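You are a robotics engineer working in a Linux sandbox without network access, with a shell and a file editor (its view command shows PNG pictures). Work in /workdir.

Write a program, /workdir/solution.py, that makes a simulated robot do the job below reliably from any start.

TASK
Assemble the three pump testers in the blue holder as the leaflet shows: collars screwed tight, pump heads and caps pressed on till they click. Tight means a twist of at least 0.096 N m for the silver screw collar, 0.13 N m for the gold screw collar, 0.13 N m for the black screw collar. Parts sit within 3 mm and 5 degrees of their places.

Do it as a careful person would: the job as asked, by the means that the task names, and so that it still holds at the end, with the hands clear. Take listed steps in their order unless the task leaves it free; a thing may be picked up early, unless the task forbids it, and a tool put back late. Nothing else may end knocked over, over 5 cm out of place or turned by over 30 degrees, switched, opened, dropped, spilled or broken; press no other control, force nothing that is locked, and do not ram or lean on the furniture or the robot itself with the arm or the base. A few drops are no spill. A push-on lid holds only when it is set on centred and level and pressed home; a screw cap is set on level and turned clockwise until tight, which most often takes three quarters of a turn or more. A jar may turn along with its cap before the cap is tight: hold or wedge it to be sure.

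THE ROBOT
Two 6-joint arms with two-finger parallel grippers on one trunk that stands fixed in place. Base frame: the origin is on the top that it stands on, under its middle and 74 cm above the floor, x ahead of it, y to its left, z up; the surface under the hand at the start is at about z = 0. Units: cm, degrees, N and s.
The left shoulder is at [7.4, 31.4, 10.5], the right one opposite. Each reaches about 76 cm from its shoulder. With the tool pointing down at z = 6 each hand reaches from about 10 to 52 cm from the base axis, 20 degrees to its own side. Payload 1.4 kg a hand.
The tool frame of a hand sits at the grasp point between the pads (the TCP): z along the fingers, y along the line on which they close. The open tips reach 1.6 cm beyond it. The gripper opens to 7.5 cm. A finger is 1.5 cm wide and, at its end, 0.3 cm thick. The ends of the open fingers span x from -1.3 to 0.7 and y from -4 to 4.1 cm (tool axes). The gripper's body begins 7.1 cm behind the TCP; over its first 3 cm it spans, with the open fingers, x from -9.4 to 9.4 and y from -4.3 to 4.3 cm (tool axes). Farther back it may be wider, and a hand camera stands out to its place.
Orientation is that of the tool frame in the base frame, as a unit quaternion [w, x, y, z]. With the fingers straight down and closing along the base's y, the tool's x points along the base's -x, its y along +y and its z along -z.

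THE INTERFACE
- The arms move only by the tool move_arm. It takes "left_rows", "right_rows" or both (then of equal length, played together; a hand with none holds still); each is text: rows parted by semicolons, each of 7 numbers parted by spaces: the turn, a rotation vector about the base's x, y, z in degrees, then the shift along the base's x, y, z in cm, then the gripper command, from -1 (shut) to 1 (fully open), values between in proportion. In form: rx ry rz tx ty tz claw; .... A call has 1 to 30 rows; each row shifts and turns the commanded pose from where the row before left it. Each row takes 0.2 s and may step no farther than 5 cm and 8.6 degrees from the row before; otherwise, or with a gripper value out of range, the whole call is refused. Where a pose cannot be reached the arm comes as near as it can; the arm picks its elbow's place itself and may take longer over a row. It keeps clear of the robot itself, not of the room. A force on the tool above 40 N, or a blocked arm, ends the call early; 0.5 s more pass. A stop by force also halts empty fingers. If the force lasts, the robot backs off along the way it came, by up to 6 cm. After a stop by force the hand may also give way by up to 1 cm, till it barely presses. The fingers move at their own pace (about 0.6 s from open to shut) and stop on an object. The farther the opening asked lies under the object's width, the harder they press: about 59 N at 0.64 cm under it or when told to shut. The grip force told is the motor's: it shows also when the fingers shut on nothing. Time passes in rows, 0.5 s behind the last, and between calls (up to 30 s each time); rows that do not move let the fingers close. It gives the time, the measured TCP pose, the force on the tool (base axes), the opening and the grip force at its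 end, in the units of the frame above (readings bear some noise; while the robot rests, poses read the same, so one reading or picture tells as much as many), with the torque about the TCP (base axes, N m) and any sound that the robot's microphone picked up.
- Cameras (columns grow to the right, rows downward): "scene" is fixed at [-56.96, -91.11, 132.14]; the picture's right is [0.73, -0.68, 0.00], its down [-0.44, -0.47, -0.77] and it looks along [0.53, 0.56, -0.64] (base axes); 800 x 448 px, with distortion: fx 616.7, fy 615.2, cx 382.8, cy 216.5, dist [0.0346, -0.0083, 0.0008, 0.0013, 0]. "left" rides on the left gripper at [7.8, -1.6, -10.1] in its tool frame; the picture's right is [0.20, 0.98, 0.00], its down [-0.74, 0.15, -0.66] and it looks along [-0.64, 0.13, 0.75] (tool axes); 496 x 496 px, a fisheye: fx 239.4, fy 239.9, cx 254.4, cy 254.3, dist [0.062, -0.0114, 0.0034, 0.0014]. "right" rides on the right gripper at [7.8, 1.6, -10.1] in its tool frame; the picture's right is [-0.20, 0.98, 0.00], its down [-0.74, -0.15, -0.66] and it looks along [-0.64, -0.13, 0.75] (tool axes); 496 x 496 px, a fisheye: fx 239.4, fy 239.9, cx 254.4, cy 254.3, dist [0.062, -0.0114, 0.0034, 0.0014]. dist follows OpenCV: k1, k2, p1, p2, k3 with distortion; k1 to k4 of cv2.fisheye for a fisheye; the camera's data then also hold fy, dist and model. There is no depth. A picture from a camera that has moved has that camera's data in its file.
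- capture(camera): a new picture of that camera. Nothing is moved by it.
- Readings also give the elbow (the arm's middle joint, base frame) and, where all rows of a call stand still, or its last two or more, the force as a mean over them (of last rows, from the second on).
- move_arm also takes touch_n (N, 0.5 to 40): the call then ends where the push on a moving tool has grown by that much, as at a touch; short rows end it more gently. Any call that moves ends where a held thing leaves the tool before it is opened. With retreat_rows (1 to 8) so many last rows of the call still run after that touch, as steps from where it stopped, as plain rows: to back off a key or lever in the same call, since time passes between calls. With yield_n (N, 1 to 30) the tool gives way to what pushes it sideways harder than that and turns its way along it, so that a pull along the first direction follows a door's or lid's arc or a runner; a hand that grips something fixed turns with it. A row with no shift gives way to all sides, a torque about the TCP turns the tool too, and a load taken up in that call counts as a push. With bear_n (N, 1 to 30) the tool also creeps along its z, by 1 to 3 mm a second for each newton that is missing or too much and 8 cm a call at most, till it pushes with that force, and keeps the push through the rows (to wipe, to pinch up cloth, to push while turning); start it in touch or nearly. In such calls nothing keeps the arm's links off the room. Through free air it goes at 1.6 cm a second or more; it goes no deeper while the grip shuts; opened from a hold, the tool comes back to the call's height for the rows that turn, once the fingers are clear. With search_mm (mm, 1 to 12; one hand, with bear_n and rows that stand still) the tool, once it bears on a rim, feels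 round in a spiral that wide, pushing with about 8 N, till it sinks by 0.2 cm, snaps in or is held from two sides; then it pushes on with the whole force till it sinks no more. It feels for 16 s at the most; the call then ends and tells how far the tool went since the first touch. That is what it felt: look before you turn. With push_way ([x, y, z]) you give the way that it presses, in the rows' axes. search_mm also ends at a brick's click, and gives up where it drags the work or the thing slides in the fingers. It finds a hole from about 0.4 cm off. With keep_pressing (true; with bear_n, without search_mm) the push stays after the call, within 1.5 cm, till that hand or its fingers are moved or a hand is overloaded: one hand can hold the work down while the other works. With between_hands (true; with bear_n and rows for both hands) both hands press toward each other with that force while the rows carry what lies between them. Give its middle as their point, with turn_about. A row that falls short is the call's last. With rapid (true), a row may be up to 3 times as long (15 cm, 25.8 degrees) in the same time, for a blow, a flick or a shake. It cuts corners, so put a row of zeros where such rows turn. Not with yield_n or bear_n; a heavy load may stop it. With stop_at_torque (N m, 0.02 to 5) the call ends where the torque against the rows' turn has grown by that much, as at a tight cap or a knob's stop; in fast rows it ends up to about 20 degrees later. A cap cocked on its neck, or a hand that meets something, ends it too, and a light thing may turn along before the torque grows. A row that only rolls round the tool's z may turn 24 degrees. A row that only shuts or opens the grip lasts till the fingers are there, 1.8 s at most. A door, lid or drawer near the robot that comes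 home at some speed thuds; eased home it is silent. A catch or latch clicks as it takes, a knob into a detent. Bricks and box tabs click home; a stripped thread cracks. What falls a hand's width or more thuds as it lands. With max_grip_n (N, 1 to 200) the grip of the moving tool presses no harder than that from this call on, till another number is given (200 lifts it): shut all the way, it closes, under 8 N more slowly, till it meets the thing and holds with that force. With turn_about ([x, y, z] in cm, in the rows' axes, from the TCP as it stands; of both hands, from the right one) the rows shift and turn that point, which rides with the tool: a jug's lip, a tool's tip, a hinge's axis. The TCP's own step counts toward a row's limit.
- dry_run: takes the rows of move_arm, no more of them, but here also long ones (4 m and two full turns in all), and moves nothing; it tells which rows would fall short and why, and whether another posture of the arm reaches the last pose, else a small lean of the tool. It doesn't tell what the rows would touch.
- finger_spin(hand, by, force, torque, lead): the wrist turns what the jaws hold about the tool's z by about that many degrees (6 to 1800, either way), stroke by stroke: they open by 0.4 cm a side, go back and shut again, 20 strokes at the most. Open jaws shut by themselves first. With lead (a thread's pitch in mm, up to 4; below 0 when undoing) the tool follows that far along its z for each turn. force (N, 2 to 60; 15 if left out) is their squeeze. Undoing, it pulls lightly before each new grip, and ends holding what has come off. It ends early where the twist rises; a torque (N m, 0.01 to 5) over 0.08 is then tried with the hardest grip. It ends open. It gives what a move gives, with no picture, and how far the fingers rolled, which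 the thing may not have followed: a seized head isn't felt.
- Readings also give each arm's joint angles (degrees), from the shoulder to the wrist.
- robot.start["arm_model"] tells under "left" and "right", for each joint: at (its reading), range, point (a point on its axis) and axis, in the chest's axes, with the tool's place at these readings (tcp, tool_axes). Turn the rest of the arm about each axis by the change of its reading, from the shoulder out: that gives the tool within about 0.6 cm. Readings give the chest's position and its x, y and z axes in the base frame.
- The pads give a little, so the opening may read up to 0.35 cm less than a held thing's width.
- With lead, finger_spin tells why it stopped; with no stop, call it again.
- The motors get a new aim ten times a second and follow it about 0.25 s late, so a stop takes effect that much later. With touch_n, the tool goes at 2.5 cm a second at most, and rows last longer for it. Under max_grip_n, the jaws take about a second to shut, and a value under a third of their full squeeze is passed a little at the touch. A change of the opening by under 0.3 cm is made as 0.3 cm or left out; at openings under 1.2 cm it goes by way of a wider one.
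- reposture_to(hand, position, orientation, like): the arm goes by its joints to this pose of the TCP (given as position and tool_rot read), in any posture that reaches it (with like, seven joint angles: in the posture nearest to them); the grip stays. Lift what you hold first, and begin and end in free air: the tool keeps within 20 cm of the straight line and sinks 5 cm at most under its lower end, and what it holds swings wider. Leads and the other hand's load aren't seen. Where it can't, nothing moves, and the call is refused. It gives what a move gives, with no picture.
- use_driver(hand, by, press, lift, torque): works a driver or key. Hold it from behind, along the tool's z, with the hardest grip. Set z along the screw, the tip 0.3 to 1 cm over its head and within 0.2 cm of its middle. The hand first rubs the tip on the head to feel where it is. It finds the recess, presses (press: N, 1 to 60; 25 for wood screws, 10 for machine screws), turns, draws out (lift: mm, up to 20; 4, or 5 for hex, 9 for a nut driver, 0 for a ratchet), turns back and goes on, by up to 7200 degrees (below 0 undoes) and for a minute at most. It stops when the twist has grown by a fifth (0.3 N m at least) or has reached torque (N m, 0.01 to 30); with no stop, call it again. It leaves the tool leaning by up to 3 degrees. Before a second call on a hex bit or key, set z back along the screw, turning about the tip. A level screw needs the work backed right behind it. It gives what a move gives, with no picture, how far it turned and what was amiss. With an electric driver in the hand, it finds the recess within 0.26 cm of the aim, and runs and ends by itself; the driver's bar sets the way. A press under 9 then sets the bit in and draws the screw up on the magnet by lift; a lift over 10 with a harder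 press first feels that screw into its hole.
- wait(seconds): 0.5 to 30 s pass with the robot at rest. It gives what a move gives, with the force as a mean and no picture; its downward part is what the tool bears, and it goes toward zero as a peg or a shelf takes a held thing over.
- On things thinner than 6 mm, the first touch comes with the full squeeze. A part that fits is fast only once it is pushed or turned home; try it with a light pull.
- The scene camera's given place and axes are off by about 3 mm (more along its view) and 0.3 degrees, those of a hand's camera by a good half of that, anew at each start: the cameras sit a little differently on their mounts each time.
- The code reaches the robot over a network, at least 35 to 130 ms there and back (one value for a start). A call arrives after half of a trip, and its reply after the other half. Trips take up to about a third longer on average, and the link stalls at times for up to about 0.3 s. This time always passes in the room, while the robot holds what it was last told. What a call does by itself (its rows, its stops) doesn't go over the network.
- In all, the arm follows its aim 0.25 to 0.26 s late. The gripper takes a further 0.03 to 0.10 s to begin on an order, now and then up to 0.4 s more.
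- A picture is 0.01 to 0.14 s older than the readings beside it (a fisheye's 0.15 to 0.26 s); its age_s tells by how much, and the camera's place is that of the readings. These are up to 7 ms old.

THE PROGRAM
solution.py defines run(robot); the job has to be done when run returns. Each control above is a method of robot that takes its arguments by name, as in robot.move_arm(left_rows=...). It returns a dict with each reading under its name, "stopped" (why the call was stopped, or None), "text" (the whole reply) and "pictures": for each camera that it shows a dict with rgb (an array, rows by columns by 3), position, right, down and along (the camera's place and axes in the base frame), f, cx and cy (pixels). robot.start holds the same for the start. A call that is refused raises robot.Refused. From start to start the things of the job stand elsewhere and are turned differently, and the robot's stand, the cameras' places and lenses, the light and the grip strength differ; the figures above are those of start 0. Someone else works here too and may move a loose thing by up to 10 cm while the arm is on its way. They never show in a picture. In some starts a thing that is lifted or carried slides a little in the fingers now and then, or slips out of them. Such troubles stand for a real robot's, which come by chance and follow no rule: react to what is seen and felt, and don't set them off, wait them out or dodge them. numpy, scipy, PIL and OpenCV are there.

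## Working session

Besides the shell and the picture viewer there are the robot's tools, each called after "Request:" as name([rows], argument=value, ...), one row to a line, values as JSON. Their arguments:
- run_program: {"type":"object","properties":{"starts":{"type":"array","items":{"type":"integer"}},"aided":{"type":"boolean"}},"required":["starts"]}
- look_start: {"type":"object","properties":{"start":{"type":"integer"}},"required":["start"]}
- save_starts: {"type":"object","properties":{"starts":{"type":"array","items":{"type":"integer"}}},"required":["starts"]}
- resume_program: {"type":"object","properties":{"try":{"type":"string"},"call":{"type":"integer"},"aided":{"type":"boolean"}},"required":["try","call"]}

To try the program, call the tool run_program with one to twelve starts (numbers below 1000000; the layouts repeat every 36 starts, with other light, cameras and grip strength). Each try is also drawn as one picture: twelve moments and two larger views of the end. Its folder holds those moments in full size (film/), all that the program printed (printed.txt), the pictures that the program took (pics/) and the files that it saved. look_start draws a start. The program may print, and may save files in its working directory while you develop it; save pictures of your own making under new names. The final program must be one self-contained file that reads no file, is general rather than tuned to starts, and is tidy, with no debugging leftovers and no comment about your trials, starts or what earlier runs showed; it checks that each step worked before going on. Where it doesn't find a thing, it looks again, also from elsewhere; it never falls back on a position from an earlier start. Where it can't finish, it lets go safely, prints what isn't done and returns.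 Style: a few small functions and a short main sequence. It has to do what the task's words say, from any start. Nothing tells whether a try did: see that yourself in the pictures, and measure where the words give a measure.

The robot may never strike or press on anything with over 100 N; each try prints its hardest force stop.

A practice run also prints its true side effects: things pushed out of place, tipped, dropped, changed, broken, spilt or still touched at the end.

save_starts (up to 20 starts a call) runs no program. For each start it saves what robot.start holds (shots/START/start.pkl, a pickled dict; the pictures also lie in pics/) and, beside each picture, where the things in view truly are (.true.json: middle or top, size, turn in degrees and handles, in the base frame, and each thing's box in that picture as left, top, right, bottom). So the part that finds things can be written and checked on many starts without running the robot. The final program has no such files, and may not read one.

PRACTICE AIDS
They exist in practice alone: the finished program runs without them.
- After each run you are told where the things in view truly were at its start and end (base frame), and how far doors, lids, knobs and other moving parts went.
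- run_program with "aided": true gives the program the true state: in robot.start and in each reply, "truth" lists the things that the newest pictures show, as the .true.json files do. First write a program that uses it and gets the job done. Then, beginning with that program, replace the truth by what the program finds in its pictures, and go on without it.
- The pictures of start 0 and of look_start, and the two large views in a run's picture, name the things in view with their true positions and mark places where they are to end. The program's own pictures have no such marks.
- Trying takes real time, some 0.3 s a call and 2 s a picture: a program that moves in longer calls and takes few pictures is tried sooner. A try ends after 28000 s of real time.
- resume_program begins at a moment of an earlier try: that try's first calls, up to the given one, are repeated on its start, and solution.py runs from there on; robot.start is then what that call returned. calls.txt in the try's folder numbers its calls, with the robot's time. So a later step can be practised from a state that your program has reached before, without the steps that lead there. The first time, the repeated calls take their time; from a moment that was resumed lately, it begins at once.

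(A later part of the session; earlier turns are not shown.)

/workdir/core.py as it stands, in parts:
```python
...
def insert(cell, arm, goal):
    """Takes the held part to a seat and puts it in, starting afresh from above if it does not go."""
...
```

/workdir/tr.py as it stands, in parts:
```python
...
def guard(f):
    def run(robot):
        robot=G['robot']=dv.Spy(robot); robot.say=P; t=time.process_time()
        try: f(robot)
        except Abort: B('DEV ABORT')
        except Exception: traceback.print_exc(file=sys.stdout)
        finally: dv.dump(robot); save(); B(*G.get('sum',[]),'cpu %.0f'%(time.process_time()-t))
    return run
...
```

Request:
run_program(starts=[174,175,176,177,178,179,180,181], aided=true)

```text
start 174: the program ran to its end; ended at 2011 s after 1389 calls; force stops 0; side effects: none; picture: runs/047_start174/film.png
truly, at the start (base frame, cm): serum tester bottle middle [2.8, -9.6, 4.1], turned -180.0 degrees; short dip tube pump middle [38.0, 33.0, 8.5], turned -90.0 degrees; foundation tester bottle middle [28.8, -22.2, 4.6], turned 66.0 degrees; medium dip tube pump middle [38.0, 45.0, 8.0], turned -90.0 degrees; cleanser tester bottle middle [37.1, -30.7, 5.3], turned -56.0 degrees; long dip tube pump middle [38.0, 39.0, 7.3], turned -90.0 degrees; silver screw collar middle [15.3, -2.6, 0.9], turned -100.0 degrees; silver pump head middle [17.1, 38.8, 0.8], turned 168.0 degrees; silver rimmed cap middle [37.1, 22.8, 1.5], turned 25.0 degrees; gold screw collar middle [20.8, -19.5, 0.9], turned -97.0 degrees; gold pump head middle [28.0, 39.3, 0.8], turned -140.0 degrees; gold rimmed cap middle [20.3, 6.5, 1.6], turned -94.0 degrees; black screw collar middle [35.0, -17.2, 0.9], turned -89.0 degrees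; black pump head middle [38.1, 10.2, 0.8], turned 169.0 degrees; black rimmed cap middle [22.9, -3.8, 1.8], turned 32.0 degrees; tester leaflet middle [52.9, -14.1, 13.3], turned -88.0 degrees
truly, at the end (base frame, cm): serum tester bottle middle [31.6, 16.5, 4.7], turned -92.0 degrees; foundation tester bottle middle [31.6, 8.0, 5.2], turned 90.0 degrees; medium dip tube pump middle [31.7, 7.9, 7.0], turned -172.0 degrees; cleanser tester bottle middle [31.6, -0.5, 5.9], turned -89.0 degrees; long dip tube pump middle [34.9, 3.8, 3.7], turned 39.0 degrees; silver screw collar middle [31.6, 16.5, 8.4], turned -72.0 degrees; silver pump head middle [31.6, 16.5, 11.4], turned 93.0 degrees; silver rimmed cap middle [45.1, 20.2, 1.7], turned 94.0 degrees; gold screw collar middle [30.2, -1.6, 11.5], turned -70.0 degrees; gold pump head middle [28.0, 39.3, 0.8], turned -140.0 degrees; gold rimmed cap middle [20.3, 6.5, 1.6], turned -94.0 degrees; black screw collar middle [35.0, -17.2, 0.9], turned -89.0 degrees; black pump head middle [23.0, 51.8, 0.8], turned -95.0 degrees; black rimmed cap middle [22.9, -3.8, 1.8], turned 32.0 degrees; carton leaflet middle [50.6, 31.0, 13.3], turned 90.0 degrees
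[708 1032] GIVE UP cleanser pump the cleanser pump is not to be found true [35.16  3.88  3.7 ] tilt 80 yaw 39.0 z [1.3, 6.2]
[1120 1620] GIVE UP foundation collar the foundation collar is not to be found true [30.46 -1.52 11.5 ] tilt 39 yaw -70.0 z [9.5, 13.5]
[1386 1996] GIVE UP serum cap the serum cap is not to be found true [45.36 20.28  1.7 ] tilt 90 yaw 94.0 z [-0.2, 3.7]
[1386 1996] cleanser pump FAILED true [35.16  3.88  3.7 ] tilt 80 yaw 39.0 z [1.3, 6.2]
[1386 1996] foundation collar FAILED true [30.46 -1.52 11.5 ] tilt 39 yaw -70.0 z [9.5, 13.5]
[1386 1996] serum cap FAILED true [45.36 20.28  1.7 ] tilt 90 yaw 94.0 z [-0.2, 3.7]
[1389 2011] Not done: cleanser pump, foundation collar, cleanser collar, foundation head, cleanser head, serum cap, foundation cap, cleanser cap
[1389 2011] cbo1 fbo0 sbo0 spu0 fpu0 sco14 she0 cpu 319

start 175: the program ran to its end; ended at 2126 s after 1436 calls; force stops 0; side effects: none; picture: runs/047_start175/film.png
truly, at the start (base frame, cm): serum tester bottle middle [16.8, -20.3, 4.1], turned -163.0 degrees; short dip tube pump middle [38.0, 43.0, 8.5], turned -90.0 degrees; foundation tester bottle middle [15.4, 5.1, 4.6], turned -149.0 degrees; medium dip tube pump middle [38.0, 55.0, 8.0], turned -90.0 degrees; cleanser tester bottle middle [26.5, -0.4, 5.3], turned 115.0 degrees; long dip tube pump middle [38.0, 49.0, 7.3], turned -90.0 degrees; silver screw collar middle [34.3, -8.3, 0.9], turned -130.0 degrees; silver pump head middle [17.8, 32.5, 0.8], turned 70.0 degrees; silver rimmed cap middle [17.3, 16.5, 1.4], turned -56.0 degrees; gold screw collar middle [6.6, -7.1, 0.9], turned -112.0 degrees; gold pump head middle [36.2, 66.7, 0.8], turned 57.0 degrees; gold rimmed cap middle [22.7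, 38.0, 1.6], turned -87.0 degrees; black screw collar middle [35.3, -2.9, 0.9], turned -85.0 degrees; black pump head middle [12.9, 26.7, 0.8], turned -108.0 degrees; black rimmed cap middle [23.9, 9.6, 1.8], turned 166.0 degrees; carton leaflet middle [50.6, 41.0, 13.3], turned 90.0 degrees
truly, at the end (base frame, cm): serum tester bottle middle [31.6, 26.5, 4.7], turned -90.0 degrees; short dip tube pump middle [31.5, 26.4, 6.5], turned -126.0 degrees; foundation tester bottle middle [31.6, 18.0, 5.2], turned -90.0 degrees; medium dip tube pump middle [31.6, 18.0, 6.9], turned -149.0 degrees; cleanser tester bottle middle [31.6, 9.5, 5.9], turned 91.0 degrees; long dip tube pump middle [15.0, 19.7, 0.8], turned -119.0 degrees; silver screw collar middle [31.6, 26.5, 8.4], turned -84.0 degrees; silver pump head middle [31.5, 26.4, 11.4], turned 58.0 degrees; silver rimmed cap middle [31.6, 26.5, 10.4], turned 1.0 degrees; gold screw collar middle [31.6, 18.0, 9.4], turned -178.0 degrees; gold pump head middle [31.6, 18.0, 12.4], turned -23.0 degrees; gold rimmed cap middle [31.6, 18.0, 11.4], turned -132.0 degrees; black screw collar middle [35.3, -2.9, 0.9], turned -85.0 degrees; black pump head middle [12.9, 26.7, 0.8], turned -108.0 degrees; black rimmed cap middle [23.9, 9.6, 1.8], turned 166.0 degrees; carton leaflet middle [50.6, 41.0, 13.3], turned 90.0 degrees
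truly, parts that move: brown shipping carton front top flap turns from 90 (shut) to 0 (open) degrees: 0 at the start, 0 to 0 on the way, 0 at the end; brown shipping carton left top flap turns from 90 (shut) to 0 (open) degrees: 0 at the start, 0 to 0 on the way, 0 at the end; brown shipping carton back top flap turns from 90 (shut) to 0 (open) degrees: 0 at the start, 0 to 0 on the way, 0 at the end
[798 1095] GIVE UP cleanser pump the cleanser pump is not to be found true [15.02 15.38  2.4 ] tilt 110 yaw 126.0 z [-1.3, 6.0]
[1433 2121] cleanser pump FAILED true [14.72 19.98  0.8 ] tilt 84 yaw -119.0 z [-1.2, 2.8]
[1433 2121] foundation cap OK 
[1436 2126] Not done: cleanser pump, cleanser collar, cleanser head, cleanser cap
[1436 2126] fbo0 cbo0 sbo0 spu0 fpu0 sco2 fco0 fhe0 she0 fca0 sca0 cpu 209

start 176: the program ran to its end; ended at 1874 s after 1370 calls; force stops 0; side effects: none; picture: runs/047_start176/film.png
truly, at the start (base frame, cm): serum tester bottle middle [39.6, -32.8, 4.1], turned -162.0 degrees; short dip tube pump middle [38.0, 43.0, 8.5], turned -90.0 degrees; foundation tester bottle middle [32.6, -21.3, 4.6], turned -91.0 degrees; medium dip tube pump middle [38.0, 55.0, 8.0], turned -90.0 degrees; cleanser tester bottle middle [20.8, -13.5, 5.3], turned -170.0 degrees; long dip tube pump middle [38.0, 49.0, 7.3], turned -90.0 degrees; silver screw collar middle [11.7, -1.9, 0.9], turned -48.0 degrees; silver pump head middle [17.3, 32.1, 0.8], turned -57.0 degrees; silver rimmed cap middle [22.8, 35.9, 1.4], turned -129.0 degrees; gold screw collar middle [38.0, -12.5, 0.9], turned -1.0 degrees; gold pump head middle [30.7, 36.3, 0.8], turned -77.0 degrees; gold rimmed cap middle [23.1, 24.2, 1.6], turned 49.0 degrees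; black screw collar middle [33.3, -3.3, 0.9], turned -80.0 degrees; black pump head middle [21.7, 12.1, 0.8], turned -89.0 degrees; black rimmed cap middle [37.6, 8.8, 1.8], turned -76.0 degrees; carton leaflet middle [50.6, 41.0, 13.3], turned 90.0 degrees
truly, at the end (base frame, cm): serum tester bottle middle [31.6, 26.6, 4.7], turned 90.0 degrees; short dip tube pump middle [22.0, 31.4, 0.6], turned 91.0 degrees; foundation tester bottle middle [31.6, 18.1, 5.2], turned -90.0 degrees; cleanser tester bottle middle [31.6, 9.5, 5.9], turned -90.0 degrees; silver screw collar middle [11.7, -1.9, 0.9], turned -48.0 degrees; silver rimmed cap middle [21.6, 54.9, 1.4], turned -103.0 degrees; gold rimmed cap middle [31.6, 18.1, 11.4], turned 106.0 degrees; black rimmed cap middle [31.6, 9.5, 12.8], turned -34.0 degrees; carton leaflet middle [50.6, 41.0, 13.3], turned 90.0 degrees
truly, parts that move: brown shipping carton back top flap turns from 90 (shut) to 0 (open) degrees: 0 at the start, 0 to 0 on the way, 0 at the end; brown shipping carton front top flap turns from 90 (shut) to 0 (open) degrees: 0 at the start, 0 to 0 on the way, 0 at the end; brown shipping carton left top flap turns from 90 (shut) to 0 (open) degrees: 0 at the start, 0 to 0 on the way, 0 at the end
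[360 546] GIVE UP serum pump there is no way to take hold of the serum pump true [22.1  31.26  0.6 ] tilt 85 yaw 91.0 z [-0.8, 2.1]
[1367 1866] serum pump FAILED true [22.1  31.26  0.6 ] tilt 85 yaw 91.0 z [-0.8, 2.1] OLD
[1367 1866] foundation collar OK 
[1367 1866] cleanser head OK 
[1367 1866] foundation cap OK 
[1370 1874] Not done: serum pump, serum collar, serum head, serum cap
[1370 1874] cbo0 fbo1 sbo0 fpu0 cpu1 cco0 fco0 fhe0 che0 fca0 cca1 cpu 200

start 177: the program ran to its end; ended at 2456 s after 1534 calls; force stops 0; side effects: none; picture: runs/047_start177/film.png
truly, at the start (base frame, cm): serum tester bottle middle [12.2, -15.1, 4.1], turned 152.0 degrees; short dip tube pump middle [38.0, 23.0, 8.5], turned -90.0 degrees; foundation tester bottle middle [34.3, -25.4, 4.6], turned -71.0 degrees; medium dip tube pump middle [38.0, 35.0, 8.0], turned -90.0 degrees; cleanser tester bottle middle [27.9, -41.8, 5.3], turned 165.0 degrees; long dip tube pump middle [38.0, 29.0, 7.3], turned -90.0 degrees; silver screw collar middle [26.4, -25.8, 0.9], turned 166.0 degrees; silver pump head middle [34.7, 22.0, 0.8], turned 95.0 degrees; silver rimmed cap middle [20.5, 31.1, 1.4], turned 64.0 degrees; gold screw collar middle [20.8, -5.2, 0.9], turned 178.0 degrees; gold pump head middle [23.2, 17.1, 0.8], turned 122.0 degrees; gold rimmed cap middle [17.5, 22.9, 1.6], turned 148.0 degrees; black screw collar middle [18.4, -22.5, 0.9], turned 121.0 degrees; black pump head middle [17.1, 5.5, 0.8], turned 79.0 degrees; black rimmed cap middle [20.2, -43.6, 1.8], turned -100.0 degrees; tester leaflet middle [49.7, -26.5, 13.3], turned -87.0 degrees
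truly, at the end (base frame, cm): serum tester bottle middle [31.6, 6.5, 4.7], turned -90.0 degrees; short dip tube pump middle [31.6, 6.5, 6.5], turned 131.0 degrees; foundation tester bottle middle [31.6, -2.0, 5.2], turned -92.0 degrees; medium dip tube pump middle [31.6, -2.0, 6.9], turned -164.0 degrees; cleanser tester bottle middle [31.5, -10.6, 5.9], turned -90.0 degrees; silver screw collar middle [31.6, 6.5, 8.4], turned -167.0 degrees; silver pump head middle [31.6, 6.5, 11.4], turned 100.0 degrees; silver rimmed cap middle [31.6, 6.5, 10.4], turned 36.0 degrees; gold screw collar middle [31.6, -2.0, 9.4], turned 156.0 degrees; gold pump head middle [27.2, -4.4, 4.0], turned 89.0 degrees; gold rimmed cap middle [17.5, 22.9, 1.6], turned 148.0 degrees; tester leaflet middle [49.7, -26.5, 13.3], turned -87.0 degrees; carton leaflet middle [50.6, 21.0, 13.3], turned 90.0 degrees
truly, parts that move: brown shipping carton back top flap turns from 90 (shut) to 0 (open) degrees: 0 at the start, 0 to 0 on the way, 0 at the end
[1079 1560] GIVE UP foundation head the foundation head is not to be found true [27.74 -4.48  4.  ] tilt 0 yaw 89.0 z [3.2, 4.8]
[1531 2449] serum pump OK 
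[1531 2449] cleanser collar OK 
[1531 2449] foundation head FAILED true [27.74 -4.48  4.  ] tilt 0 yaw 89.0 z [3.2, 4.8]
[1531 2449] serum cap OK 
[1534 2456] Not done: foundation head, foundation cap
[1534 2456] fbo0 cbo0 sbo0 spu2 fpu0 cpu0 fco1 cco0 sco0 che0 she0 sca2 cca3 cpu 508

start 178: the program ran to its end; ended at 2189 s after 1410 calls; force stops 0; side effects: none; picture: runs/047_start178/film.png
truly, at the start (base frame, cm): serum tester bottle middle [25.9, -57.0, 4.1], turned -116.0 degrees; short dip tube pump middle [38.0, 3.0, 8.5], turned -90.0 degrees; foundation tester bottle middle [18.1, -48.9, 4.6], turned 169.0 degrees; medium dip tube pump middle [38.0, 15.0, 8.0], turned -90.0 degrees; cleanser tester bottle middle [18.5, -40.5, 5.3], turned 130.0 degrees; long dip tube pump middle [38.0, 9.0, 7.3], turned -90.0 degrees; silver screw collar middle [26.6, -43.9, 0.9], turned 10.0 degrees; silver pump head middle [26.6, 8.0, 0.8], turned -24.0 degrees; silver rimmed cap middle [7.0, 8.1, 1.4], turned 130.0 degrees; gold screw collar middle [36.7, -48.2, 0.9], turned -159.0 degrees; gold pump head middle [36.8, 26.4, 0.8], turned 90.0 degrees; gold rimmed cap middle [19.1, -6.2, 1.6], turned -16.0 degrees; black screw collar middle [34.5, -61.1, 0.9], turned -153.0 degrees; black pump head middle [7.1, 1.7, 0.8], turned -21.0 degrees; tester leaflet middle [54.1, -45.6, 13.3], turned -90.0 degrees; carton leaflet middle [50.6, 1.0, 13.3], turned 90.0 degrees
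truly, at the end (base frame, cm): 
truly, parts that move: brown shipping carton left top flap turns from 90 (shut) to 0 (open) degrees: 0 at the start, 0 to 0 on the way, 0 at the end; brown shipping carton back top flap turns from 90 (shut) to 0 (open) degrees: 0 at the start, 0 to 0 on the way, 0 at the end
[1105 1600] GIVE UP foundation head the foundation head is not to be found true [35.78 26.35  4.3 ] tilt 1 yaw 89.0 z [3.5, 5.2] OLD
[1407 2182] serum pump OK 
[1407 2182] foundation collar OK 
[1407 2182] foundation head FAILED true [35.78 26.35  4.3 ] tilt 1 yaw 89.0 z [3.5, 5.2] OLD
[1407 2182] serum cap OK 
[1410 2189] Not done: foundation head, foundation cap
[1410 2189] sbo0 fbo2 cbo0 spu0 cpu0 fpu1 sco0 fco1 cco0 she0 che1 cca0 sca0 cpu 248

start 179: the program ran to its end; ended at 2364 s after 1630 calls; force stops 0; side effects: none; picture: runs/047_start179/film.png
truly, at the start (base frame, cm): serum tester bottle middle [13.0, -22.2, 4.1], turned 78.0 degrees; short dip tube pump middle [33.0, 38.0, 8.5], turned -90.0 degrees; foundation tester bottle middle [10.0, -7.7, 4.6], turned 175.0 degrees; medium dip tube pump middle [33.0, 50.0, 8.0], turned -90.0 degrees; cleanser tester bottle middle [34.6, 9.6, 5.3], turned 69.0 degrees; long dip tube pump middle [33.0, 44.0, 7.3], turned -90.0 degrees; silver screw collar middle [17.3, -0.4, 0.9], turned 163.0 degrees; silver pump head middle [12.8, 43.7, 0.8], turned 6.0 degrees; silver rimmed cap middle [12.5, 13.5, 1.4], turned -144.0 degrees; gold screw collar middle [21.2, -8.9, 0.9], turned 79.0 degrees; gold pump head middle [33.1, 15.9, 0.8], turned -15.0 degrees; gold rimmed cap middle [17.2, 37.6, 1.6], turned 149.0 degrees; black screw collar middle [13.1, 5.5, 0.9], turned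 -13.0 degrees; black pump head middle [33.6, 25.5, 0.8], turned 11.0 degrees; black rimmed cap middle [41.8, -35.4, 1.8], turned 168.0 degrees; tester leaflet middle [49.6, -9.6, 13.3], turned -90.0 degrees
truly, at the end (base frame, cm): serum tester bottle middle [26.6, 21.5, 4.7], turned 90.0 degrees; short dip tube pump middle [26.6, 21.5, 6.5], turned -140.0 degrees; foundation tester bottle middle [26.6, 12.9, 5.2], turned 90.0 degrees; medium dip tube pump middle [14.5, 17.1, 0.7], turned 82.0 degrees; cleanser tester bottle middle [26.7, 4.5, 5.9], turned 90.0 degrees; long dip tube pump middle [26.6, 4.5, 7.6], turned -177.0 degrees; silver screw collar middle [37.7, 10.7, 1.3], turned -128.0 degrees; silver pump head middle [12.8, 43.7, 0.8], turned 6.0 degrees; silver rimmed cap middle [19.8, 52.5, 1.5], turned 101.0 degrees; gold screw collar middle [21.2, -8.9, 0.9], turned 79.0 degrees; gold pump head middle [30.7, -11.2, 0.8], turned -46.0 degrees; gold rimmed cap middle [17.2, 37.6, 1.6], turned 149.0 degrees; black screw collar middle [26.7, 4.5, 10.8], turned 1.0 degrees; black pump head middle [26.6, 4.5, 13.8], turned 5.0 degrees; black rimmed cap middle [26.7, 4.5, 12.8], turned -179.0 degrees; carton leaflet middle [45.6, 36.0, 13.3], turned 90.0 degrees
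truly, parts that move: brown shipping carton left top flap turns from 90 (shut) to 0 (open) degrees: 0 at the start, 0 to 0 on the way, 0 at the end; brown shipping carton back top flap turns from 90 (shut) to 0 (open) degrees: 0 at the start, 0 to 0 on the way, 0 at the end; brown shipping carton front top flap turns from 90 (shut) to 0 (open) degrees: 0 at the start, 0 to 0 on the way, 0 at the end
[1087 1516] GIVE UP foundation pump the foundation pump is not to be found true [14.34 17.21  0.7 ] tilt 84 yaw 82.0 z [-1.2, 2.6] OLD
[1362 1894] GIVE UP serum collar too many true [37.54 10.81  1.3 ] tilt 99 yaw -128.0 z [-0.2, 2.7]
[1626 2355] foundation pump FAILED true [14.34 17.21  0.7 ] tilt 84 yaw 82.0 z [-1.2, 2.6]
[1626 2355] serum collar FAILED true [37.54 10.81  1.3 ] tilt 99 yaw -128.0 z [-0.2, 2.7]
[1630 2364] Not done: foundation pump, serum collar, foundation collar, serum head, foundation head, serum cap, foundation cap
[1630 2364] cbo2 fbo0 sbo0 spu0 cpu0 ! cco0 che1 ! cca4 cpu 381

start 180: the program ran to its end; ended at 1631 s after 1122 calls; force stops 0; side effects: none; picture: runs/047_start180/film.png
truly, at the start (base frame, cm): serum tester bottle middle [17.2, -17.8, 4.1], turned -126.0 degrees; short dip tube pump middle [38.0, 43.0, 8.5], turned -90.0 degrees; foundation tester bottle middle [7.9, 9.1, 4.6], turned -122.0 degrees; medium dip tube pump middle [38.0, 55.0, 8.0], turned -90.0 degrees; cleanser tester bottle middle [20.6, 11.1, 5.3], turned -100.0 degrees; long dip tube pump middle [38.0, 49.0, 7.3], turned -90.0 degrees; silver screw collar middle [38.8, 7.8, 0.9], turned -180.0 degrees; silver pump head middle [16.7, 20.6, 0.8], turned 100.0 degrees; silver rimmed cap middle [22.1, 54.2, 1.4], turned 144.0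 degrees; gold screw collar middle [39.2, -12.5, 0.9], turned -171.0 degrees; gold pump head middle [15.1, 15.8, 0.8], turned 45.0 degrees; gold rimmed cap middle [37.5, 29.1, 1.6], turned -85.0 degrees; black screw collar middle [26.8, -7.7, 0.9], turned 69.0 degrees; black pump head middle [13.0, 45.3, 0.8], turned -45.0 degrees; black rimmed cap middle [38.0, 17.4, 1.8], turned -8.0 degrees; tester leaflet middle [54.1, -11.0, 13.3], turned -88.0 degrees
truly, at the end (base frame, cm): serum tester bottle middle [31.7, 26.4, 4.7], turned -90.0 degrees; short dip tube pump middle [31.7, 26.4, 6.5], turned -135.0 degrees; foundation tester bottle middle [31.6, 18.0, 5.2], turned -92.0 degrees; medium dip tube pump middle [32.1, 22.6, 3.8], turned 69.0 degrees; cleanser tester bottle middle [31.6, 9.6, 5.9], turned -90.0 degrees; long dip tube pump middle [31.6, 9.6, 7.6], turned -166.0 degrees; silver screw collar middle [42.6, 24.1, 1.2], turned -64.0 degrees; silver rimmed cap middle [22.1, 54.2, 1.4], turned 144.0 degrees; gold screw collar middle [39.2, -12.5, 0.9], turned -171.0 degrees; gold rimmed cap middle [26.1, 44.0, 1.6], turned -7.0 degrees; black screw collar middle [31.6, 9.6, 10.8], turned 75.0 degrees; black pump head middle [31.6, 9.6, 13.8], turned -141.0 degrees; black rimmed cap middle [31.6, 9.6, 12.8], turned 59.0 degrees; carton leaflet middle [50.6, 41.0, 13.3], turned 90.0 degrees
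truly, parts that move: brown shipping carton back top flap turns from 90 (shut) to 0 (open) degrees: 0 at the start, 0 to 0 on the way, 0 at the end; brown shipping carton right top flap turns from 90 (shut) to 0 (open) degrees: -0 at the start, -0 to -0 on the way, -0 at the end; brown shipping carton front top flap turns from 90 (shut) to 0 (open) degrees: 0 at the start, 0 to 0 on the way, 0 at the end; brown shipping carton left top flap turns from 90 (shut) to 0 (open) degrees: 0 at the start, 0 to 0 on the way, 0 at the end
[586 835] GIVE UP foundation pump the foundation pump is not to be found true [31.77 22.5   3.8 ] tilt 83 yaw 69.0 z [1.8, 5.9]
[864 1211] GIVE UP serum collar the serum collar is not to be found true [42.27 24.    1.2 ] tilt 0 yaw -64.0 z [0.3, 2.1]
[1119 1625] foundation pump FAILED true [31.77 22.5   3.8 ] tilt 83 yaw 69.0 z [1.8, 5.9]
[1119 1625] serum collar FAILED true [42.27 24.    1.2 ] tilt 0 yaw -64.0 z [0.3, 2.1]
[1122 1631] Not done: foundation pump, serum collar, foundation collar, serum head, foundation head, serum cap, foundation cap
[1122 1631] fbo0 cbo0 sbo0 spu0 cpu0 cco2 che0 cca0 cpu 227

start 181: the program ran to its end; ended at 2004 s after 1307 calls; force stops 0; side effects: none; picture: runs/047_start181/film.png
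truly, at the start (base frame, cm): serum tester bottle middle [39.6, -30.7, 4.1], turned 74.0 degrees; short dip tube pump middle [38.0, 43.0, 8.5], turned -90.0 degrees; foundation tester bottle middle [12.1, -9.9, 4.6], turned 68.0 degrees; medium dip tube pump middle [38.0, 55.0, 8.0], turned -90.0 degrees; cleanser tester bottle middle [30.8, -4.4, 5.3], turned 118.0 degrees; long dip tube pump middle [38.0, 49.0, 7.3], turned -90.0 degrees; silver screw collar middle [26.1, -22.2, 0.9], turned -108.0 degrees; silver pump head middle [37.1, 65.4, 0.8], turned -156.0 degrees; silver rimmed cap middle [14.8, 50.4, 1.4], turned -117.0 degrees; gold screw collar middle [14.0, 22.7, 0.9], turned 14.0 degrees; gold pump head middle [21.3, 32.5, 0.8], turned -141.0 degrees; gold rimmed cap middle [23.1, 44.4, 1.6], turned 106.0 degrees; black screw collar middle [15.2, -3.0, 0.9], turned -52.0 degrees; black pump head middle [14.3, 16.8, 0.8], turned -91.0 degrees; black rimmed cap middle [31.7, -33.9, 1.8], turned 106.0 degrees; tester leaflet middle [47.5, -4.6, 13.3], turned -92.0 degrees
truly, at the end (base frame, cm): serum tester bottle middle [31.7, 26.4, 4.7], turned -90.0 degrees; short dip tube pump middle [31.7, 26.4, 6.5], turned 151.0 degrees; foundation tester bottle middle [31.6, 18.0, 5.2], turned 89.0 degrees; medium dip tube pump middle [31.6, 18.0, 6.9], turned -169.0 degrees; cleanser tester bottle middle [31.5, 9.6, 5.9], turned 90.0 degrees; long dip tube pump middle [31.5, 9.5, 7.6], turned -159.0 degrees; silver screw collar middle [31.7, 26.4, 8.4], turned -16.0 degrees; silver pump head middle [31.7, 26.4, 11.4], turned 142.0 degrees; silver rimmed cap middle [31.7, 26.4, 10.4], turned 98.0 degrees; gold screw collar middle [31.6, 18.0, 9.4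], turned 21.0 degrees; gold pump head middle [31.6, 18.0, 12.4], turned -177.0 degrees; gold rimmed cap middle [31.6, 18.0, 11.4], turned -170.0 degrees; black screw collar middle [31.5, 9.6, 10.8], turned -65.0 degrees; black pump head middle [15.6, 14.7, 0.8], turned -92.0 degrees; black rimmed cap middle [31.7, -33.9, 1.8], turned 106.0 degrees; carton leaflet middle [50.6, 41.0, 13.3], turned 90.0 degrees
truly, parts that move: brown shipping carton left top flap turns from 90 (shut) to 0 (open) degrees: 0 at the start, 0 to 0 on the way, 0 at the end; brown shipping carton front top flap turns from 90 (shut) to 0 (open) degrees: 0 at the start, 0 to 0 on the way, 0 at the end; brown shipping carton back top flap turns from 90 (shut) to 0 (open) degrees: 0 at the start, 0 to 0 on the way, 0 at the end
[1159 1754] GIVE UP cleanser head the cleanser head is not to be found true [14.76 14.73  0.8 ] tilt 0 yaw -92.0 z [0.0, 1.6]
[1304 1998] serum pump OK 
[1304 1998] serum collar OK 
[1304 1998] cleanser head FAILED true [14.76 14.73  0.8 ] tilt 0 yaw -92.0 z [0.0, 1.6]
[1307 2004] Not done: cleanser head, cleanser cap
[1307 2004] cbo0 fbo0 sbo0 spu0 fpu0 cpu0 cco0 sco0 fco0 she0 fhe0 fca2 sca0 cpu 176
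```

```bash
cd /workdir; for s in 1011 1020 1022 1025; do echo == $s; cat runs/042_start$s/printed.txt | head -8; awk '$2>100 && $2<620 {c=substr($4,1,1); if(c=="c")printf "C(%d)",$2; else if(c!="w") printf c}' runs/042_start$s/calls.txt | sed 's/m\{6,\}/M/g' | cut -c1-900; echo; done; ls runs/042_start1020; for s in 1017 1018 1019 1021 1023 1024 1026 1027; do echo $s $(cat runs/042_start$s/printed.txt); done
```

```text
== 1011
Trying again: the cleanser bottle slipped out of the fingers.
Trying again: the cleanser cap does not click.
Trying again: the foundation cap does not go in.
Trying again: the foundation cap does not click.
All three testers are assembled.
mC(103)dmC(106)dmC(110)dmC(114)dmC(119)dmC(125)dmC(133)dmC(139)dmC(143)dmC(146)dmC(151)dmC(154)dmdddddddddddddddddddddddddddddmC(198)mmmC(207)MdmdmC(230)dmC(234)dmC(237)dmC(242)dmC(247)dmC(251)dmdddddddddddddddddddddddddddddmC(275)mmmmmC(288)mdmC(295)mmmC(303)MC(351)MC(366)MC(382)dmddddddddddddddddddddddddddddmC(399)mmmmC(411)mdmC(418)mmmC(426)MC(453)MC(465)ddddddddddddddddddddddddddmddddddddddddddddddddddddddddddmC(492)MC(511)mdmC(517)MdmC(540)mmmC(549)mdmC(555)mmC(560)MC(584)MC(595)dmC(600)mmmmC(611)mdmC(618)m

== 1020
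Trying again: the serum bottle slipped out of the fingers.
Trying again: the fingers do not hold the serum bottle.
Trying again: the serum bottle lies otherwise than thought.
Trying again: the serum bottle is not where it was.
Stopping: there is no way to take hold of the serum bottle.
Not done: serum bottle, serum pump, foundation pump, cleanser pump, serum collar, foundation collar, cleanser collar, serum head, foundation head, cleanser head, serum cap, foundation cap, cleanser cap
C(101)dmC(105)dmC(109)dmC(113)dmC(120)dmC(124)dmC(129)dmC(133)dmC(137)dmC(141)dmC(144)dmC(148)dmC(182)mmmC(191)mdMdmC(211)dmC(217)dmC(220)dmC(226)dmC(232)dmC(236)dmC(240)dmC(243)dmC(247)dmC(251)dmC(254)dmC(258)dmC(261)dmC(266)dmC(272)dmC(276)dmdmC(287)dmC(293)dmC(299)dmC(305)dmC(311)dmC(316)dmC(323)dmmC(333)dmC(339)dmC(343)dmdmC(349)dmC(354)dmC(359)dmC(363)dmC(367)dmC(372)dmC(376)dmC(380)dmC(387)dmC(391)dmC(396)dmC(400)dmC(404)dmC(407)dmC(411)dmC(415)dmdmC(424)dmC(430)dmC(436)dmdmC(456)mmmC(465)mdmC(474)mmC(480)MC(516)MC(545)mdmC(549)mmC(555)MC(600)MC(611)dmC(616)m

== 1022
Trying again: the serum bottle slipped out of the fingers.
Trying again: the cleanser collar is not where it was.
All three testers are assembled.
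C(100)dmC(105)dmC(109)dmC(114)dmC(120)dmC(123)dmC(127)dmC(130)dmC(133)dmC(137)dmC(141)dmC(174)mmmmC(185)mdmC(191)mmmC(198)MC(225)MC(237)dmC(243)mmmmC(255)mdmC(264)dmC(266)mmmC(274)MC(297)MC(309)dmC(314)mmmmC(325)MdmC(339)dmC(342)dmC(345)dmC(349)dmC(352)dmC(356)dmC(360)dmC(363)dmC(369)mmmmC(380)mdmC(387)mmC(392)MC(415)mmmmmC(424)dmdmC(434)mmmC(443)mdmC(449)mmC(453)MC(472)mC(476)mmmmmC(487)mmmmmC(496)dmC(500)mmmC(509)mdmC(516)mmmC(524)MC(544)mC(548)mmmmmC(559)mmmmmC(568)dmC(573)mmmC(581)mdmC(589)mmC(594)MC(609)mC(613)mm

== 1025
Trying again: the serum bottle slipped out of the fingers.
Stopping: the serum bottle is not to be found.
Not done: serum bottle, serum pump, foundation pump, cleanser pump, serum collar, foundation collar, cleanser collar, serum head, foundation head, cleanser head, serum cap, foundation cap, cleanser cap
mC(101)dmC(107)dmC(110)dmC(115)dmC(118)dmC(122)dmC(125)dmC(129)dmC(133)dmC(167)mmmC(176)mdmC(182)mmC(187)MC(217)MC(229)dmC(233)mmmC(242)mdmC(248)mmmC(256)MC(290)MC(302)dmC(307)mmmC(316)MdmC(331)dmC(334)dmC(338)dmC(346)dmC(351)dmC(354)dmC(360)dmC(366)dmC(373)dmdmC(384)dmC(388)dmC(393)dmC(398)dmC(404)dmC(409)dmC(415)dmC(422)dmC(428)dmC(431)dmdmC(438)dmC(442)dmC(445)dmC(449)dmC(453)dmC(457)dmC(460)dmC(465)dmC(470)dmC(475)dmC(478)dmC(482)dmC(486)dmC(491)dmC(494)dmC(498)dmdmC(506)dmC(510)dmC(516)dmC(521)mdm

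calls.txt
film
film.png
pics
printed.txt
solution.py
1017 Trying again: the cleanser head is not where it was. Trying again: the foundation cap does not click. All three testers are assembled.
1018 Trying again: the foundation cap does not click. All three testers are assembled.
1019 Trying again: the foundation head is not where it was. Trying again: the cleanser cap does not click. Trying again: the foundation cap does not click. All three testers are assembled.
1021 All three testers are assembled.
1023 All three testers are assembled.
1024 Trying again: the cleanser cap is not where it was. All three testers are assembled.
1026 Trying again: the cleanser collar is not where it was. Trying again: the serum cap lies otherwise than thought. Trying again: the serum cap does not click. All three testers are assembled.
1027 Trying again: the cleanser cap does not click. All three testers are assembled.
```

```bash
cd /workdir; cat > solution.py <<'EOF'
import sys;sys.path.insert(0,'/workdir')
import core,tr,drop
drop.S.update(kinds=(),upto='bottle')
run=tr.guard(core.run)
EOF
```

```text
(no output)
```

Request:
run_program(starts=[1011,1020,1022,1025], aided=true)

```text
start 1011: the program ran to its end; ended at 726 s after 545 calls; force stops 0; side effects: none; picture: runs/048_start1011/film.png
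truly, at the start (base frame, cm): serum tester bottle middle [5.9, 15.5, 4.1], turned -11.0 degrees; short dip tube pump middle [38.0, 43.0, 8.5], turned -90.0 degrees; foundation tester bottle middle [22.3, -17.3, 4.6], turned -172.0 degrees; medium dip tube pump middle [38.0, 55.0, 8.0], turned -90.0 degrees; cleanser tester bottle middle [14.9, -17.1, 5.3], turned 123.0 degrees; long dip tube pump middle [38.0, 49.0, 7.3], turned -90.0 degrees; silver screw collar middle [39.6, 13.5, 0.9], turned -94.0 degrees; silver pump head middle [23.6, 10.9, 0.8], turned 111.0 degrees; silver rimmed cap middle [28.4, 42.0, 1.4], turned -167.0 degrees; gold screw collar middle [15.1, 10.1, 0.9], turned 37.0 degrees; gold pump head middle [18.1, 20.4, 0.8], turned -29.0 degrees; gold rimmed cap middle [27.8, 58.3, 1.6], turned 63.0 degrees; black screw collar middle [33.0, -7.8, 0.9], turned -10.0 degrees; black pump head middle [20.6, 43.5, 0.8], turned -114.0 degrees; black rimmed cap middle [12.2, 0.8, 1.8], turned -31.0 degrees; tester leaflet middle [53.6, -4.7, 13.3], turned -89.0 degrees
truly, at the end (base frame, cm): serum tester bottle middle [31.6, 26.5, 4.7], turned -90.0 degrees; short dip tube pump middle [38.0, 43.0, 8.5], turned -90.0 degrees; foundation tester bottle middle [31.6, 18.0, 5.2], turned -90.0 degrees; medium dip tube pump middle [38.0, 55.0, 8.0], turned -90.0 degrees; cleanser tester bottle middle [31.7, 9.6, 5.9], turned 90.0 degrees; long dip tube pump middle [38.0, 49.0, 7.3], turned -90.0 degrees; silver screw collar middle [39.6, 13.5, 0.9], turned -94.0 degrees; silver pump head middle [23.6, 10.9, 0.8], turned 111.0 degrees; silver rimmed cap middle [28.4, 42.0, 1.4], turned -167.0 degrees; gold screw collar middle [15.1, 10.1, 0.9], turned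 37.0 degrees; gold pump head middle [18.1, 20.4, 0.8], turned -29.0 degrees; gold rimmed cap middle [27.8, 58.3, 1.6], turned 63.0 degrees; black screw collar middle [33.0, -7.8, 0.9], turned -10.0 degrees; black pump head middle [20.6, 43.5, 0.8], turned -114.0 degrees; black rimmed cap middle [12.2, 0.8, 1.8], turned -31.0 degrees; carton leaflet middle [50.6, 41.0, 13.3], turned 90.0 degrees
[545 726] Not done: serum pump, foundation pump, cleanser pump, serum collar, foundation collar, cleanser collar, serum head, foundation head, cleanser head, serum cap, foundation cap, cleanser cap
[545 726] cbo0 fbo0 sbo5 cpu 111

start 1020: the program ran to its end; ended at 387 s after 252 calls; force stops 0; side effects: none; picture: runs/048_start1020/film.png
truly, at the start (base frame, cm): serum tester bottle middle [19.3, -45.0, 4.1], turned 176.0 degrees; short dip tube pump middle [38.0, 13.0, 8.5], turned -90.0 degrees; foundation tester bottle middle [27.2, -42.2, 4.6], turned -19.0 degrees; medium dip tube pump middle [38.0, 25.0, 8.0], turned -90.0 degrees; cleanser tester bottle middle [25.2, -35.2, 5.3], turned -105.0 degrees; long dip tube pump middle [38.0, 19.0, 7.3], turned -90.0 degrees; silver screw collar middle [22.3, -54.6, 0.9], turned -145.0 degrees; silver pump head middle [5.4, 12.5, 0.8], turned 131.0 degrees; silver rimmed cap middle [18.4, -5.0, 1.4], turned 95.0 degrees; gold screw collar middle [12.7, -13.1, 0.9], turned 50.0 degrees; gold pump head middle [23.7, -0.7, 0.8], turned -24.0 degrees; gold rimmed cap middle [13.1, 5.5, 1.6], turned 156.0 degrees; black screw collar middle [11.3, -50.3, 0.9], turned 26.0 degrees; black pump head middle [20.2, 20.9, 0.8], turned -147.0 degrees; tester leaflet middle [50.0, -34.2, 13.3], turned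 -86.0 degrees; carton leaflet middle [50.6, 11.0, 13.3], turned 90.0 degrees
truly, at the end (base frame, cm): serum tester bottle middle [31.6, -3.4, 4.7], turned -90.0 degrees; short dip tube pump middle [38.0, 13.0, 8.5], turned -90.0 degrees; foundation tester bottle middle [31.7, -12.0, 5.2], turned -90.0 degrees; medium dip tube pump middle [38.0, 25.0, 8.0], turned -90.0 degrees; cleanser tester bottle middle [31.6, -20.5, 5.9], turned -89.0 degrees; long dip tube pump middle [38.0, 19.0, 7.3], turned -90.0 degrees; silver screw collar middle [22.3, -54.6, 0.9], turned -145.0 degrees; gold pump head middle [23.7, -0.7, 0.8], turned -24.0 degrees; gold rimmed cap middle [13.1, 5.5, 1.6], turned 156.0 degrees; black screw collar middle [11.3, -50.3, 0.9], turned 26.0 degrees; black pump head middle [20.2, 20.9, 0.8], turned -147.0 degrees; black rimmed cap middle [13.4, -23.0, 1.8], turned 96.0 degrees; tester leaflet middle [50.0, -34.2, 13.3], turned -86.0 degrees
[252 386] Not done: serum pump, foundation pump, cleanser pump, serum collar, foundation collar, cleanser collar, serum head, foundation head, cleanser head, serum cap, foundation cap, cleanser cap
[252 386] sbo0 fbo0 cbo0 cpu 48

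start 1022: the program ran to its end; ended at 388 s after 262 calls; force stops 0; side effects: none; picture: runs/048_start1022/film.png
truly, at the start (base frame, cm): serum tester bottle middle [40.9, -14.8, 4.1], turned -77.0 degrees; short dip tube pump middle [38.0, 33.0, 8.5], turned -90.0 degrees; foundation tester bottle middle [38.2, -37.6, 4.6], turned -89.0 degrees; medium dip tube pump middle [38.0, 45.0, 8.0], turned -90.0 degrees; cleanser tester bottle middle [30.6, -13.1, 5.3], turned -42.0 degrees; long dip tube pump middle [38.0, 39.0, 7.3], turned -90.0 degrees; silver screw collar middle [20.1, -15.0, 0.9], turned -93.0 degrees; silver pump head middle [20.7, 23.5, 0.8], turned -24.0 degrees; silver rimmed cap middle [19.4, 3.2, 1.4], turned 33.0 degrees; gold screw collar middle [27.2, -29.4, 0.9], turned 114.0 degrees; gold pump head middle [30.6, 55.3, 0.8], turned -65.0 degrees; gold rimmed cap middle [9.9, 14.8, 1.6], turned -94.0 degrees; black screw collar middle [12.2, -2.3, 0.9], turned -93.0 degrees; black pump head middle [20.1, 40.4, 0.8], turned -15.0 degrees; black rimmed cap middle [36.7, -22.5, 1.8], turned 142.0 degrees; tester leaflet middle [54.2, -18.4, 13.3], turned -89.0 degrees
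truly, at the end (base frame, cm): serum tester bottle middle [31.6, 16.5, 4.7], turned -89.0 degrees; short dip tube pump middle [38.0, 33.0, 8.5], turned -90.0 degrees; foundation tester bottle middle [31.6, 8.0, 5.2], turned 90.0 degrees; medium dip tube pump middle [38.0, 45.0, 8.0], turned -90.0 degrees; cleanser tester bottle middle [31.6, -0.5, 5.9], turned -90.0 degrees; long dip tube pump middle [38.0, 39.0, 7.3], turned -90.0 degrees; silver screw collar middle [20.1, -15.0, 0.9], turned -93.0 degrees; silver pump head middle [20.7, 23.5, 0.8], turned -24.0 degrees; silver rimmed cap middle [19.4, 3.2, 1.4], turned 33.0 degrees; gold screw collar middle [27.2, -29.4, 0.9], turned 114.0 degrees; gold pump head middle [30.6, 55.3, 0.8], turned -65.0 degrees; gold rimmed cap middle [9.9, 14.8, 1.6], turned -94.0 degrees; black screw collar middle [12.2, -2.3, 0.9], turned -93.0 degrees; black rimmed cap middle [36.7, -22.5, 1.8], turned 142.0 degrees; carton leaflet middle [50.6, 31.0, 13.3], turned 90.0 degrees
[262 388] Not done: serum pump, foundation pump, cleanser pump, serum collar, foundation collar, cleanser collar, serum head, foundation head, cleanser head, serum cap, foundation cap, cleanser cap
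[262 388] cbo0 fbo1 sbo0 cpu 46

start 1025: the program ran to its end; ended at 393 s after 270 calls; force stops 0; side effects: none; picture: runs/048_start1025/film.png
truly, at the start (base frame, cm): serum tester bottle middle [19.9, -22.6, 4.1], turned 12.0 degrees; short dip tube pump middle [38.0, 23.0, 8.5], turned -90.0 degrees; foundation tester bottle middle [39.4, -8.6, 4.6], turned -149.0 degrees; medium dip tube pump middle [38.0, 35.0, 8.0], turned -90.0 degrees; cleanser tester bottle middle [27.7, -21.7, 5.3], turned -37.0 degrees; long dip tube pump middle [38.0, 29.0, 7.3], turned -90.0 degrees; silver screw collar middle [20.9, -44.1, 0.9], turned 148.0 degrees; silver pump head middle [13.3, 0.7, 0.8], turned 92.0 degrees; silver rimmed cap middle [10.5, 9.2, 1.4], turned -15.0 degrees; gold screw collar middle [17.6, -3.9, 0.9], turned -85.0 degrees; gold pump head middle [29.8, 21.4, 0.8], turned 117.0 degrees; gold rimmed cap middle [19.5, 31.0, 1.6], turned 8.0 degrees; black screw collar middle [29.2, -28.0, 0.9], turned -9.0 degrees; black pump head middle [31.8, 17.5, 0.8], turned -76.0 degrees; black rimmed cap middle [19.7, 3.3, 1.8], turned -38.0 degrees; tester leaflet middle [54.5, -28.7, 13.3], turned -88.0 degrees
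truly, at the end (base frame, cm): serum tester bottle middle [31.6, 6.5, 4.7], turned -89.0 degrees; short dip tube pump middle [38.0, 23.0, 8.5], turned -90.0 degrees; foundation tester bottle middle [31.7, -2.0, 5.2], turned -90.0 degrees; medium dip tube pump middle [38.0, 35.0, 8.0], turned -90.0 degrees; cleanser tester bottle middle [31.6, -10.5, 5.9], turned -90.0 degrees; long dip tube pump middle [38.0, 29.0, 7.3], turned -90.0 degrees; silver screw collar middle [20.9, -44.1, 0.9], turned 148.0 degrees; silver pump head middle [13.3, 0.7, 0.8], turned 92.0 degrees; silver rimmed cap middle [10.5, 9.2, 1.4], turned -15.0 degrees; gold pump head middle [29.8, 21.4, 0.8], turned 117.0 degrees; gold rimmed cap middle [19.5, 31.0, 1.6], turned 8.0 degrees; black screw collar middle [29.2, -28.0, 0.9], turned -9.0 degrees; black pump head middle [31.8, 17.5, 0.8], turned -76.0 degrees; tester leaflet middle [54.5, -28.7, 13.3], turned -88.0 degrees; carton leaflet middle [50.6, 21.0, 13.3], turned 90.0 degrees
[270 393] Not done: serum pump, foundation pump, cleanser pump, serum collar, foundation collar, cleanser collar, serum head, foundation head, cleanser head, serum cap, foundation cap, cleanser cap
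[270 393] fbo1 cbo1 sbo1 cpu 46
```

```bash
cd /workdir; grep -E "Trying|PICK|DONE|FOUNDAS|SLID|!!" runs/048_start1011/trace.txt | cut -c1-200; n=$(grep -n "slipped" runs/048_start1011/trace.txt | head -1 | cut -d: -f1); [ -n "$n" ] && sed -n "$((n-14)),$((n+6))p" runs/048_start1011/trace.txt | cut -c1-220; for s in 1020 1022 1025; do grep -E "Trying|PICK|SLID" runs/048_start$s/trace.txt | cut -c1-140; done
```

```text
[153 184] PICK cleanser bottle right at [ 14.5  -16.73   5.3 ] grasp 0 pitch 20 spin 90 score 0.94  T-B [ 0.13 -0.35  0.  ] tilt 0/0
[163 206]   !! stopped in row 7 (right hand): the held thing left the tool; the commanded pose is now the measured one | stopped: stopped in row 7 (right hand): the held thing left the tool; the comma
[163 206] Trying again: the cleanser bottle slipped out of the fingers.
[188 234] FOUNDAS cleanser bottle [ 10.96 -10.44   2.1 ] [-0.5   0.87 -0.  ] true [ 10.93 -10.68   2.1 ] tilt 90 yaw -60.0 z [0.0, 4.2]
[203 252] PICK cleanser bottle right at [ 10.96 -10.44   2.1 ] grasp 4 pitch 90 spin 90 score 0.36 RELAY [ 22.19 -26.75   2.1 ] T-B [-0.03 -0.24  0.  ] tilt 90/90
[224 299] PICK cleanser bottle right at [ 22.11 -26.78   2.1 ] grasp 0 pitch 50 spin 90 score 0.56  T-B [ 0.02  0.09 -0.  ] tilt 90/90
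[234 322]   !! stopped in row 7 (right hand): the held thing left the tool; the commanded pose is now the measured one | stopped: stopped in row 7 (right hand): the held thing left the tool; the comma
[234 322] Trying again: the cleanser bottle slipped out of the fingers.
[259 353] FOUNDAS cleanser bottle [ 22.19 -27.22   2.1 ] [ 0.17 -0.99 -0.  ] true [ 22.13 -27.38   2.1 ] tilt 90 yaw 99.0 z [0.0, 4.2]
[259 353] PICK cleanser bottle right at [ 22.19 -27.22   2.1 ] grasp 0 pitch 50 spin 90 score 0.51  T-B [-0.06 -0.17  0.  ] tilt 90/90
[306 446] DONE cleanser bottle hops 0 time 94 T-B [0.12 0.1  0.  ] tilt 0/0
[334 452] PICK foundation bottle left at [ 22.   -17.23   4.6 ] grasp 0 pitch 20 spin 180 score 0.89  T-B [ 0.03 -0.05  0.  ] tilt 0/0
[378 528] DONE foundation bottle hops 0 time 75 T-B [0. 0. 0.] tilt 0/0
[444 536] PICK serum bottle left at [ 5.25 15.77  4.1 ] grasp 1 pitch 5 spin 210 score 0.50 RELAY [18.97 62.7   4.1 ] T-B [ 0.38 -0.25  0.  ] tilt 0/0
[467 596] PICK serum bottle left at [18.94 62.65  4.1 ] grasp 0 pitch 15 spin 180 score 0.99  T-B [-0.21 -0.33  0.  ] tilt 0/0
[471 599] Trying again: the serum bottle lies otherwise than thought.
[472 601] PICK serum bottle left at [18.94 62.37  4.1 ] grasp 0 pitch 15 spin 0 score 0.99  T-B [-0.21 -0.05  0.  ] tilt 0/0
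[542 721] DONE serum bottle hops 5 time 120 T-B [-0.02  0.    0.  ] tilt 0/0
[153 184]   dry left hand would fall short: row 10, 11, 12, 13, 14, 15, 16, 17, 18 (row 10: the arm would meet the robot's bod
[153 184]   leave serum bottle 0 (np.int64(0), np.int64(0), np.int64(12), np.int64(19))
[153 184] PICK cleanser bottle right at [ 14.5  -16.73   5.3 ] grasp 0 pitch 20 spin 90 score 0.94  T-B [ 0.13 -0.35  0.  ] tilt 0/0
[155 194]    travel right [ 14.65 -17.    13.25] miss [ 0.03 -0.03 -0.16] q [ 53.8  -30.41 122.87  76.38  71.8  -65.3 ]
[157 195] look approach right
[157 195]   fit <genexpr> cleanser bottle score 0.64 paint 0.82 moved [0.15 0.1  0.  ] rot [0.   0.   1.17] T-B [-0.03 -0.45  0.  ] (along 0.37 across 0.24) tilt 0/0
[157 195]   orient cleanser bottle 2.0
[158 197]    settle approach [ 14.81 -16.9   13.25] miss [-0.02  0.03  0.12] rot [ 0.26 -0.21  0.28] lines 1 bias [ 0.12 -0.23 -0.15  0.1  -0.01 -0.17]
[159 201]    settle approach [ 14.81 -16.9    8.25] miss [ 0.01 -0.02 -0.07] rot [-0.12  0.38 -0.15] lines 1 bias [-0.04 -0.06 -0.16  0.12 -0.13 -0.25]
[160 203]    grip pick (0, 35) w 4.21 f 30.7
[162 204] look measure_hold right
[162 204]   fit measure_hold cleanser bottle score 0.43 paint 0.87 moved [-0.04  0.17  0.  ] rot [0. 0. 0.] T-B [ 0.13 -0.51 -0.  ] (along 0.50 across 0.15) tilt 0/0
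[162 204]   HOLD cleanser bottle held [ 2.53 -0.06  7.85] T-B [ 0.05 -0.37 -0.07] (along 0.35 across 0.15) tilt 0/0
[163 206]   !! stopped in row 7 (right hand): the held thing left the tool; the commanded pose is now the measured one | stopped: stopped in row 7 (right hand): the held thing left the tool; the commanded pose is now the
[163 206] Trying again: the cleanser bottle slipped out of the fingers.
[164 207]    push release f 0 at [ 14.83 -16.85  13.45] miss [-0.01 -0.01  0.01] rot [-0.01  0.03 -0.1 ] F [-0.1 -0.3  0.8] w 0.0 
[165 208]    grip release (4.0,) w 4.0 f 0.1
[165 208]    REGAIN release [-0.01 -0.01 -0.01  0.01  0.01 -0.  ]
[167 213]    line release [ 14.83 -16.85  13.45] f 0 miss [ 0.1  -0.02  0.03] rot [-0.05  0.06 -0.16] F [ 0.6 -0.3  0. ] w 4.0 
[168 215]    line lift [ 14.73 -16.84  17.92] f 0 miss [-0.12  0.06  0.02] rot [ 0.05  0.33 -0.09] F [1.3 0.6 1.3] w 4.0 
[168 215] SEARCH cleanser bottle
[124 152] PICK serum bottle right at [ 19.25 -45.46   4.1 ] grasp 0 pitch 15 spin 180 score 0.99  T-B [0.24 0.25 0.  ] tilt 0/0
[165 248] PICK foundation bottle right at [ 27.5  -42.46   4.6 ] grasp 0 pitch 15 spin 0 score 0.99  T-B [-0.11  0.05  0.  ] tilt 0/0
[207 317] PICK cleanser bottle right at [ 25.5  -35.71   5.3 ] grasp 0 pitch 15 spin 180 score 0.99  T-B [-0.11  0.3   0.  ] tilt 0/0
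[124 137] PICK cleanser bottle right at [ 32.   -13.34   5.3 ] grasp 0 pitch 15 spin 0 score 0.99  T-B [0.07 0.15 0.  ] tilt 0/0
[167 229] PICK foundation bottle right at [ 39.5  -37.84   4.6 ] grasp 0 pitch 20 spin 270 score 0.94  T-B [0.17 0.15 0.  ] tilt 0/0
[216 312] PICK serum bottle right at [ 42.25 -14.84   4.1 ] grasp 0 pitch 50 spin 0 score 0.56  T-B [ 0.12 -0.05  0.  ] tilt 0/0
[127 166] PICK foundation bottle right at [39.25 -8.49  4.6 ] grasp 0 pitch 15 spin 270 score 0.99  T-B [0.12 0.15 0.  ] tilt 0/0
[173 237] PICK cleanser bottle right at [ 27.75 -21.49   5.3 ] grasp 0 pitch 15 spin 0 score 0.99  T-B [-0.08  0.05  0.  ] tilt 0/0
[222 314] PICK serum bottle right at [ 20.   -22.24   4.1 ] grasp 0 pitch 15 spin 0 score 0.99  T-B [-0.13 -0.1   0.  ] tilt 0/0
```

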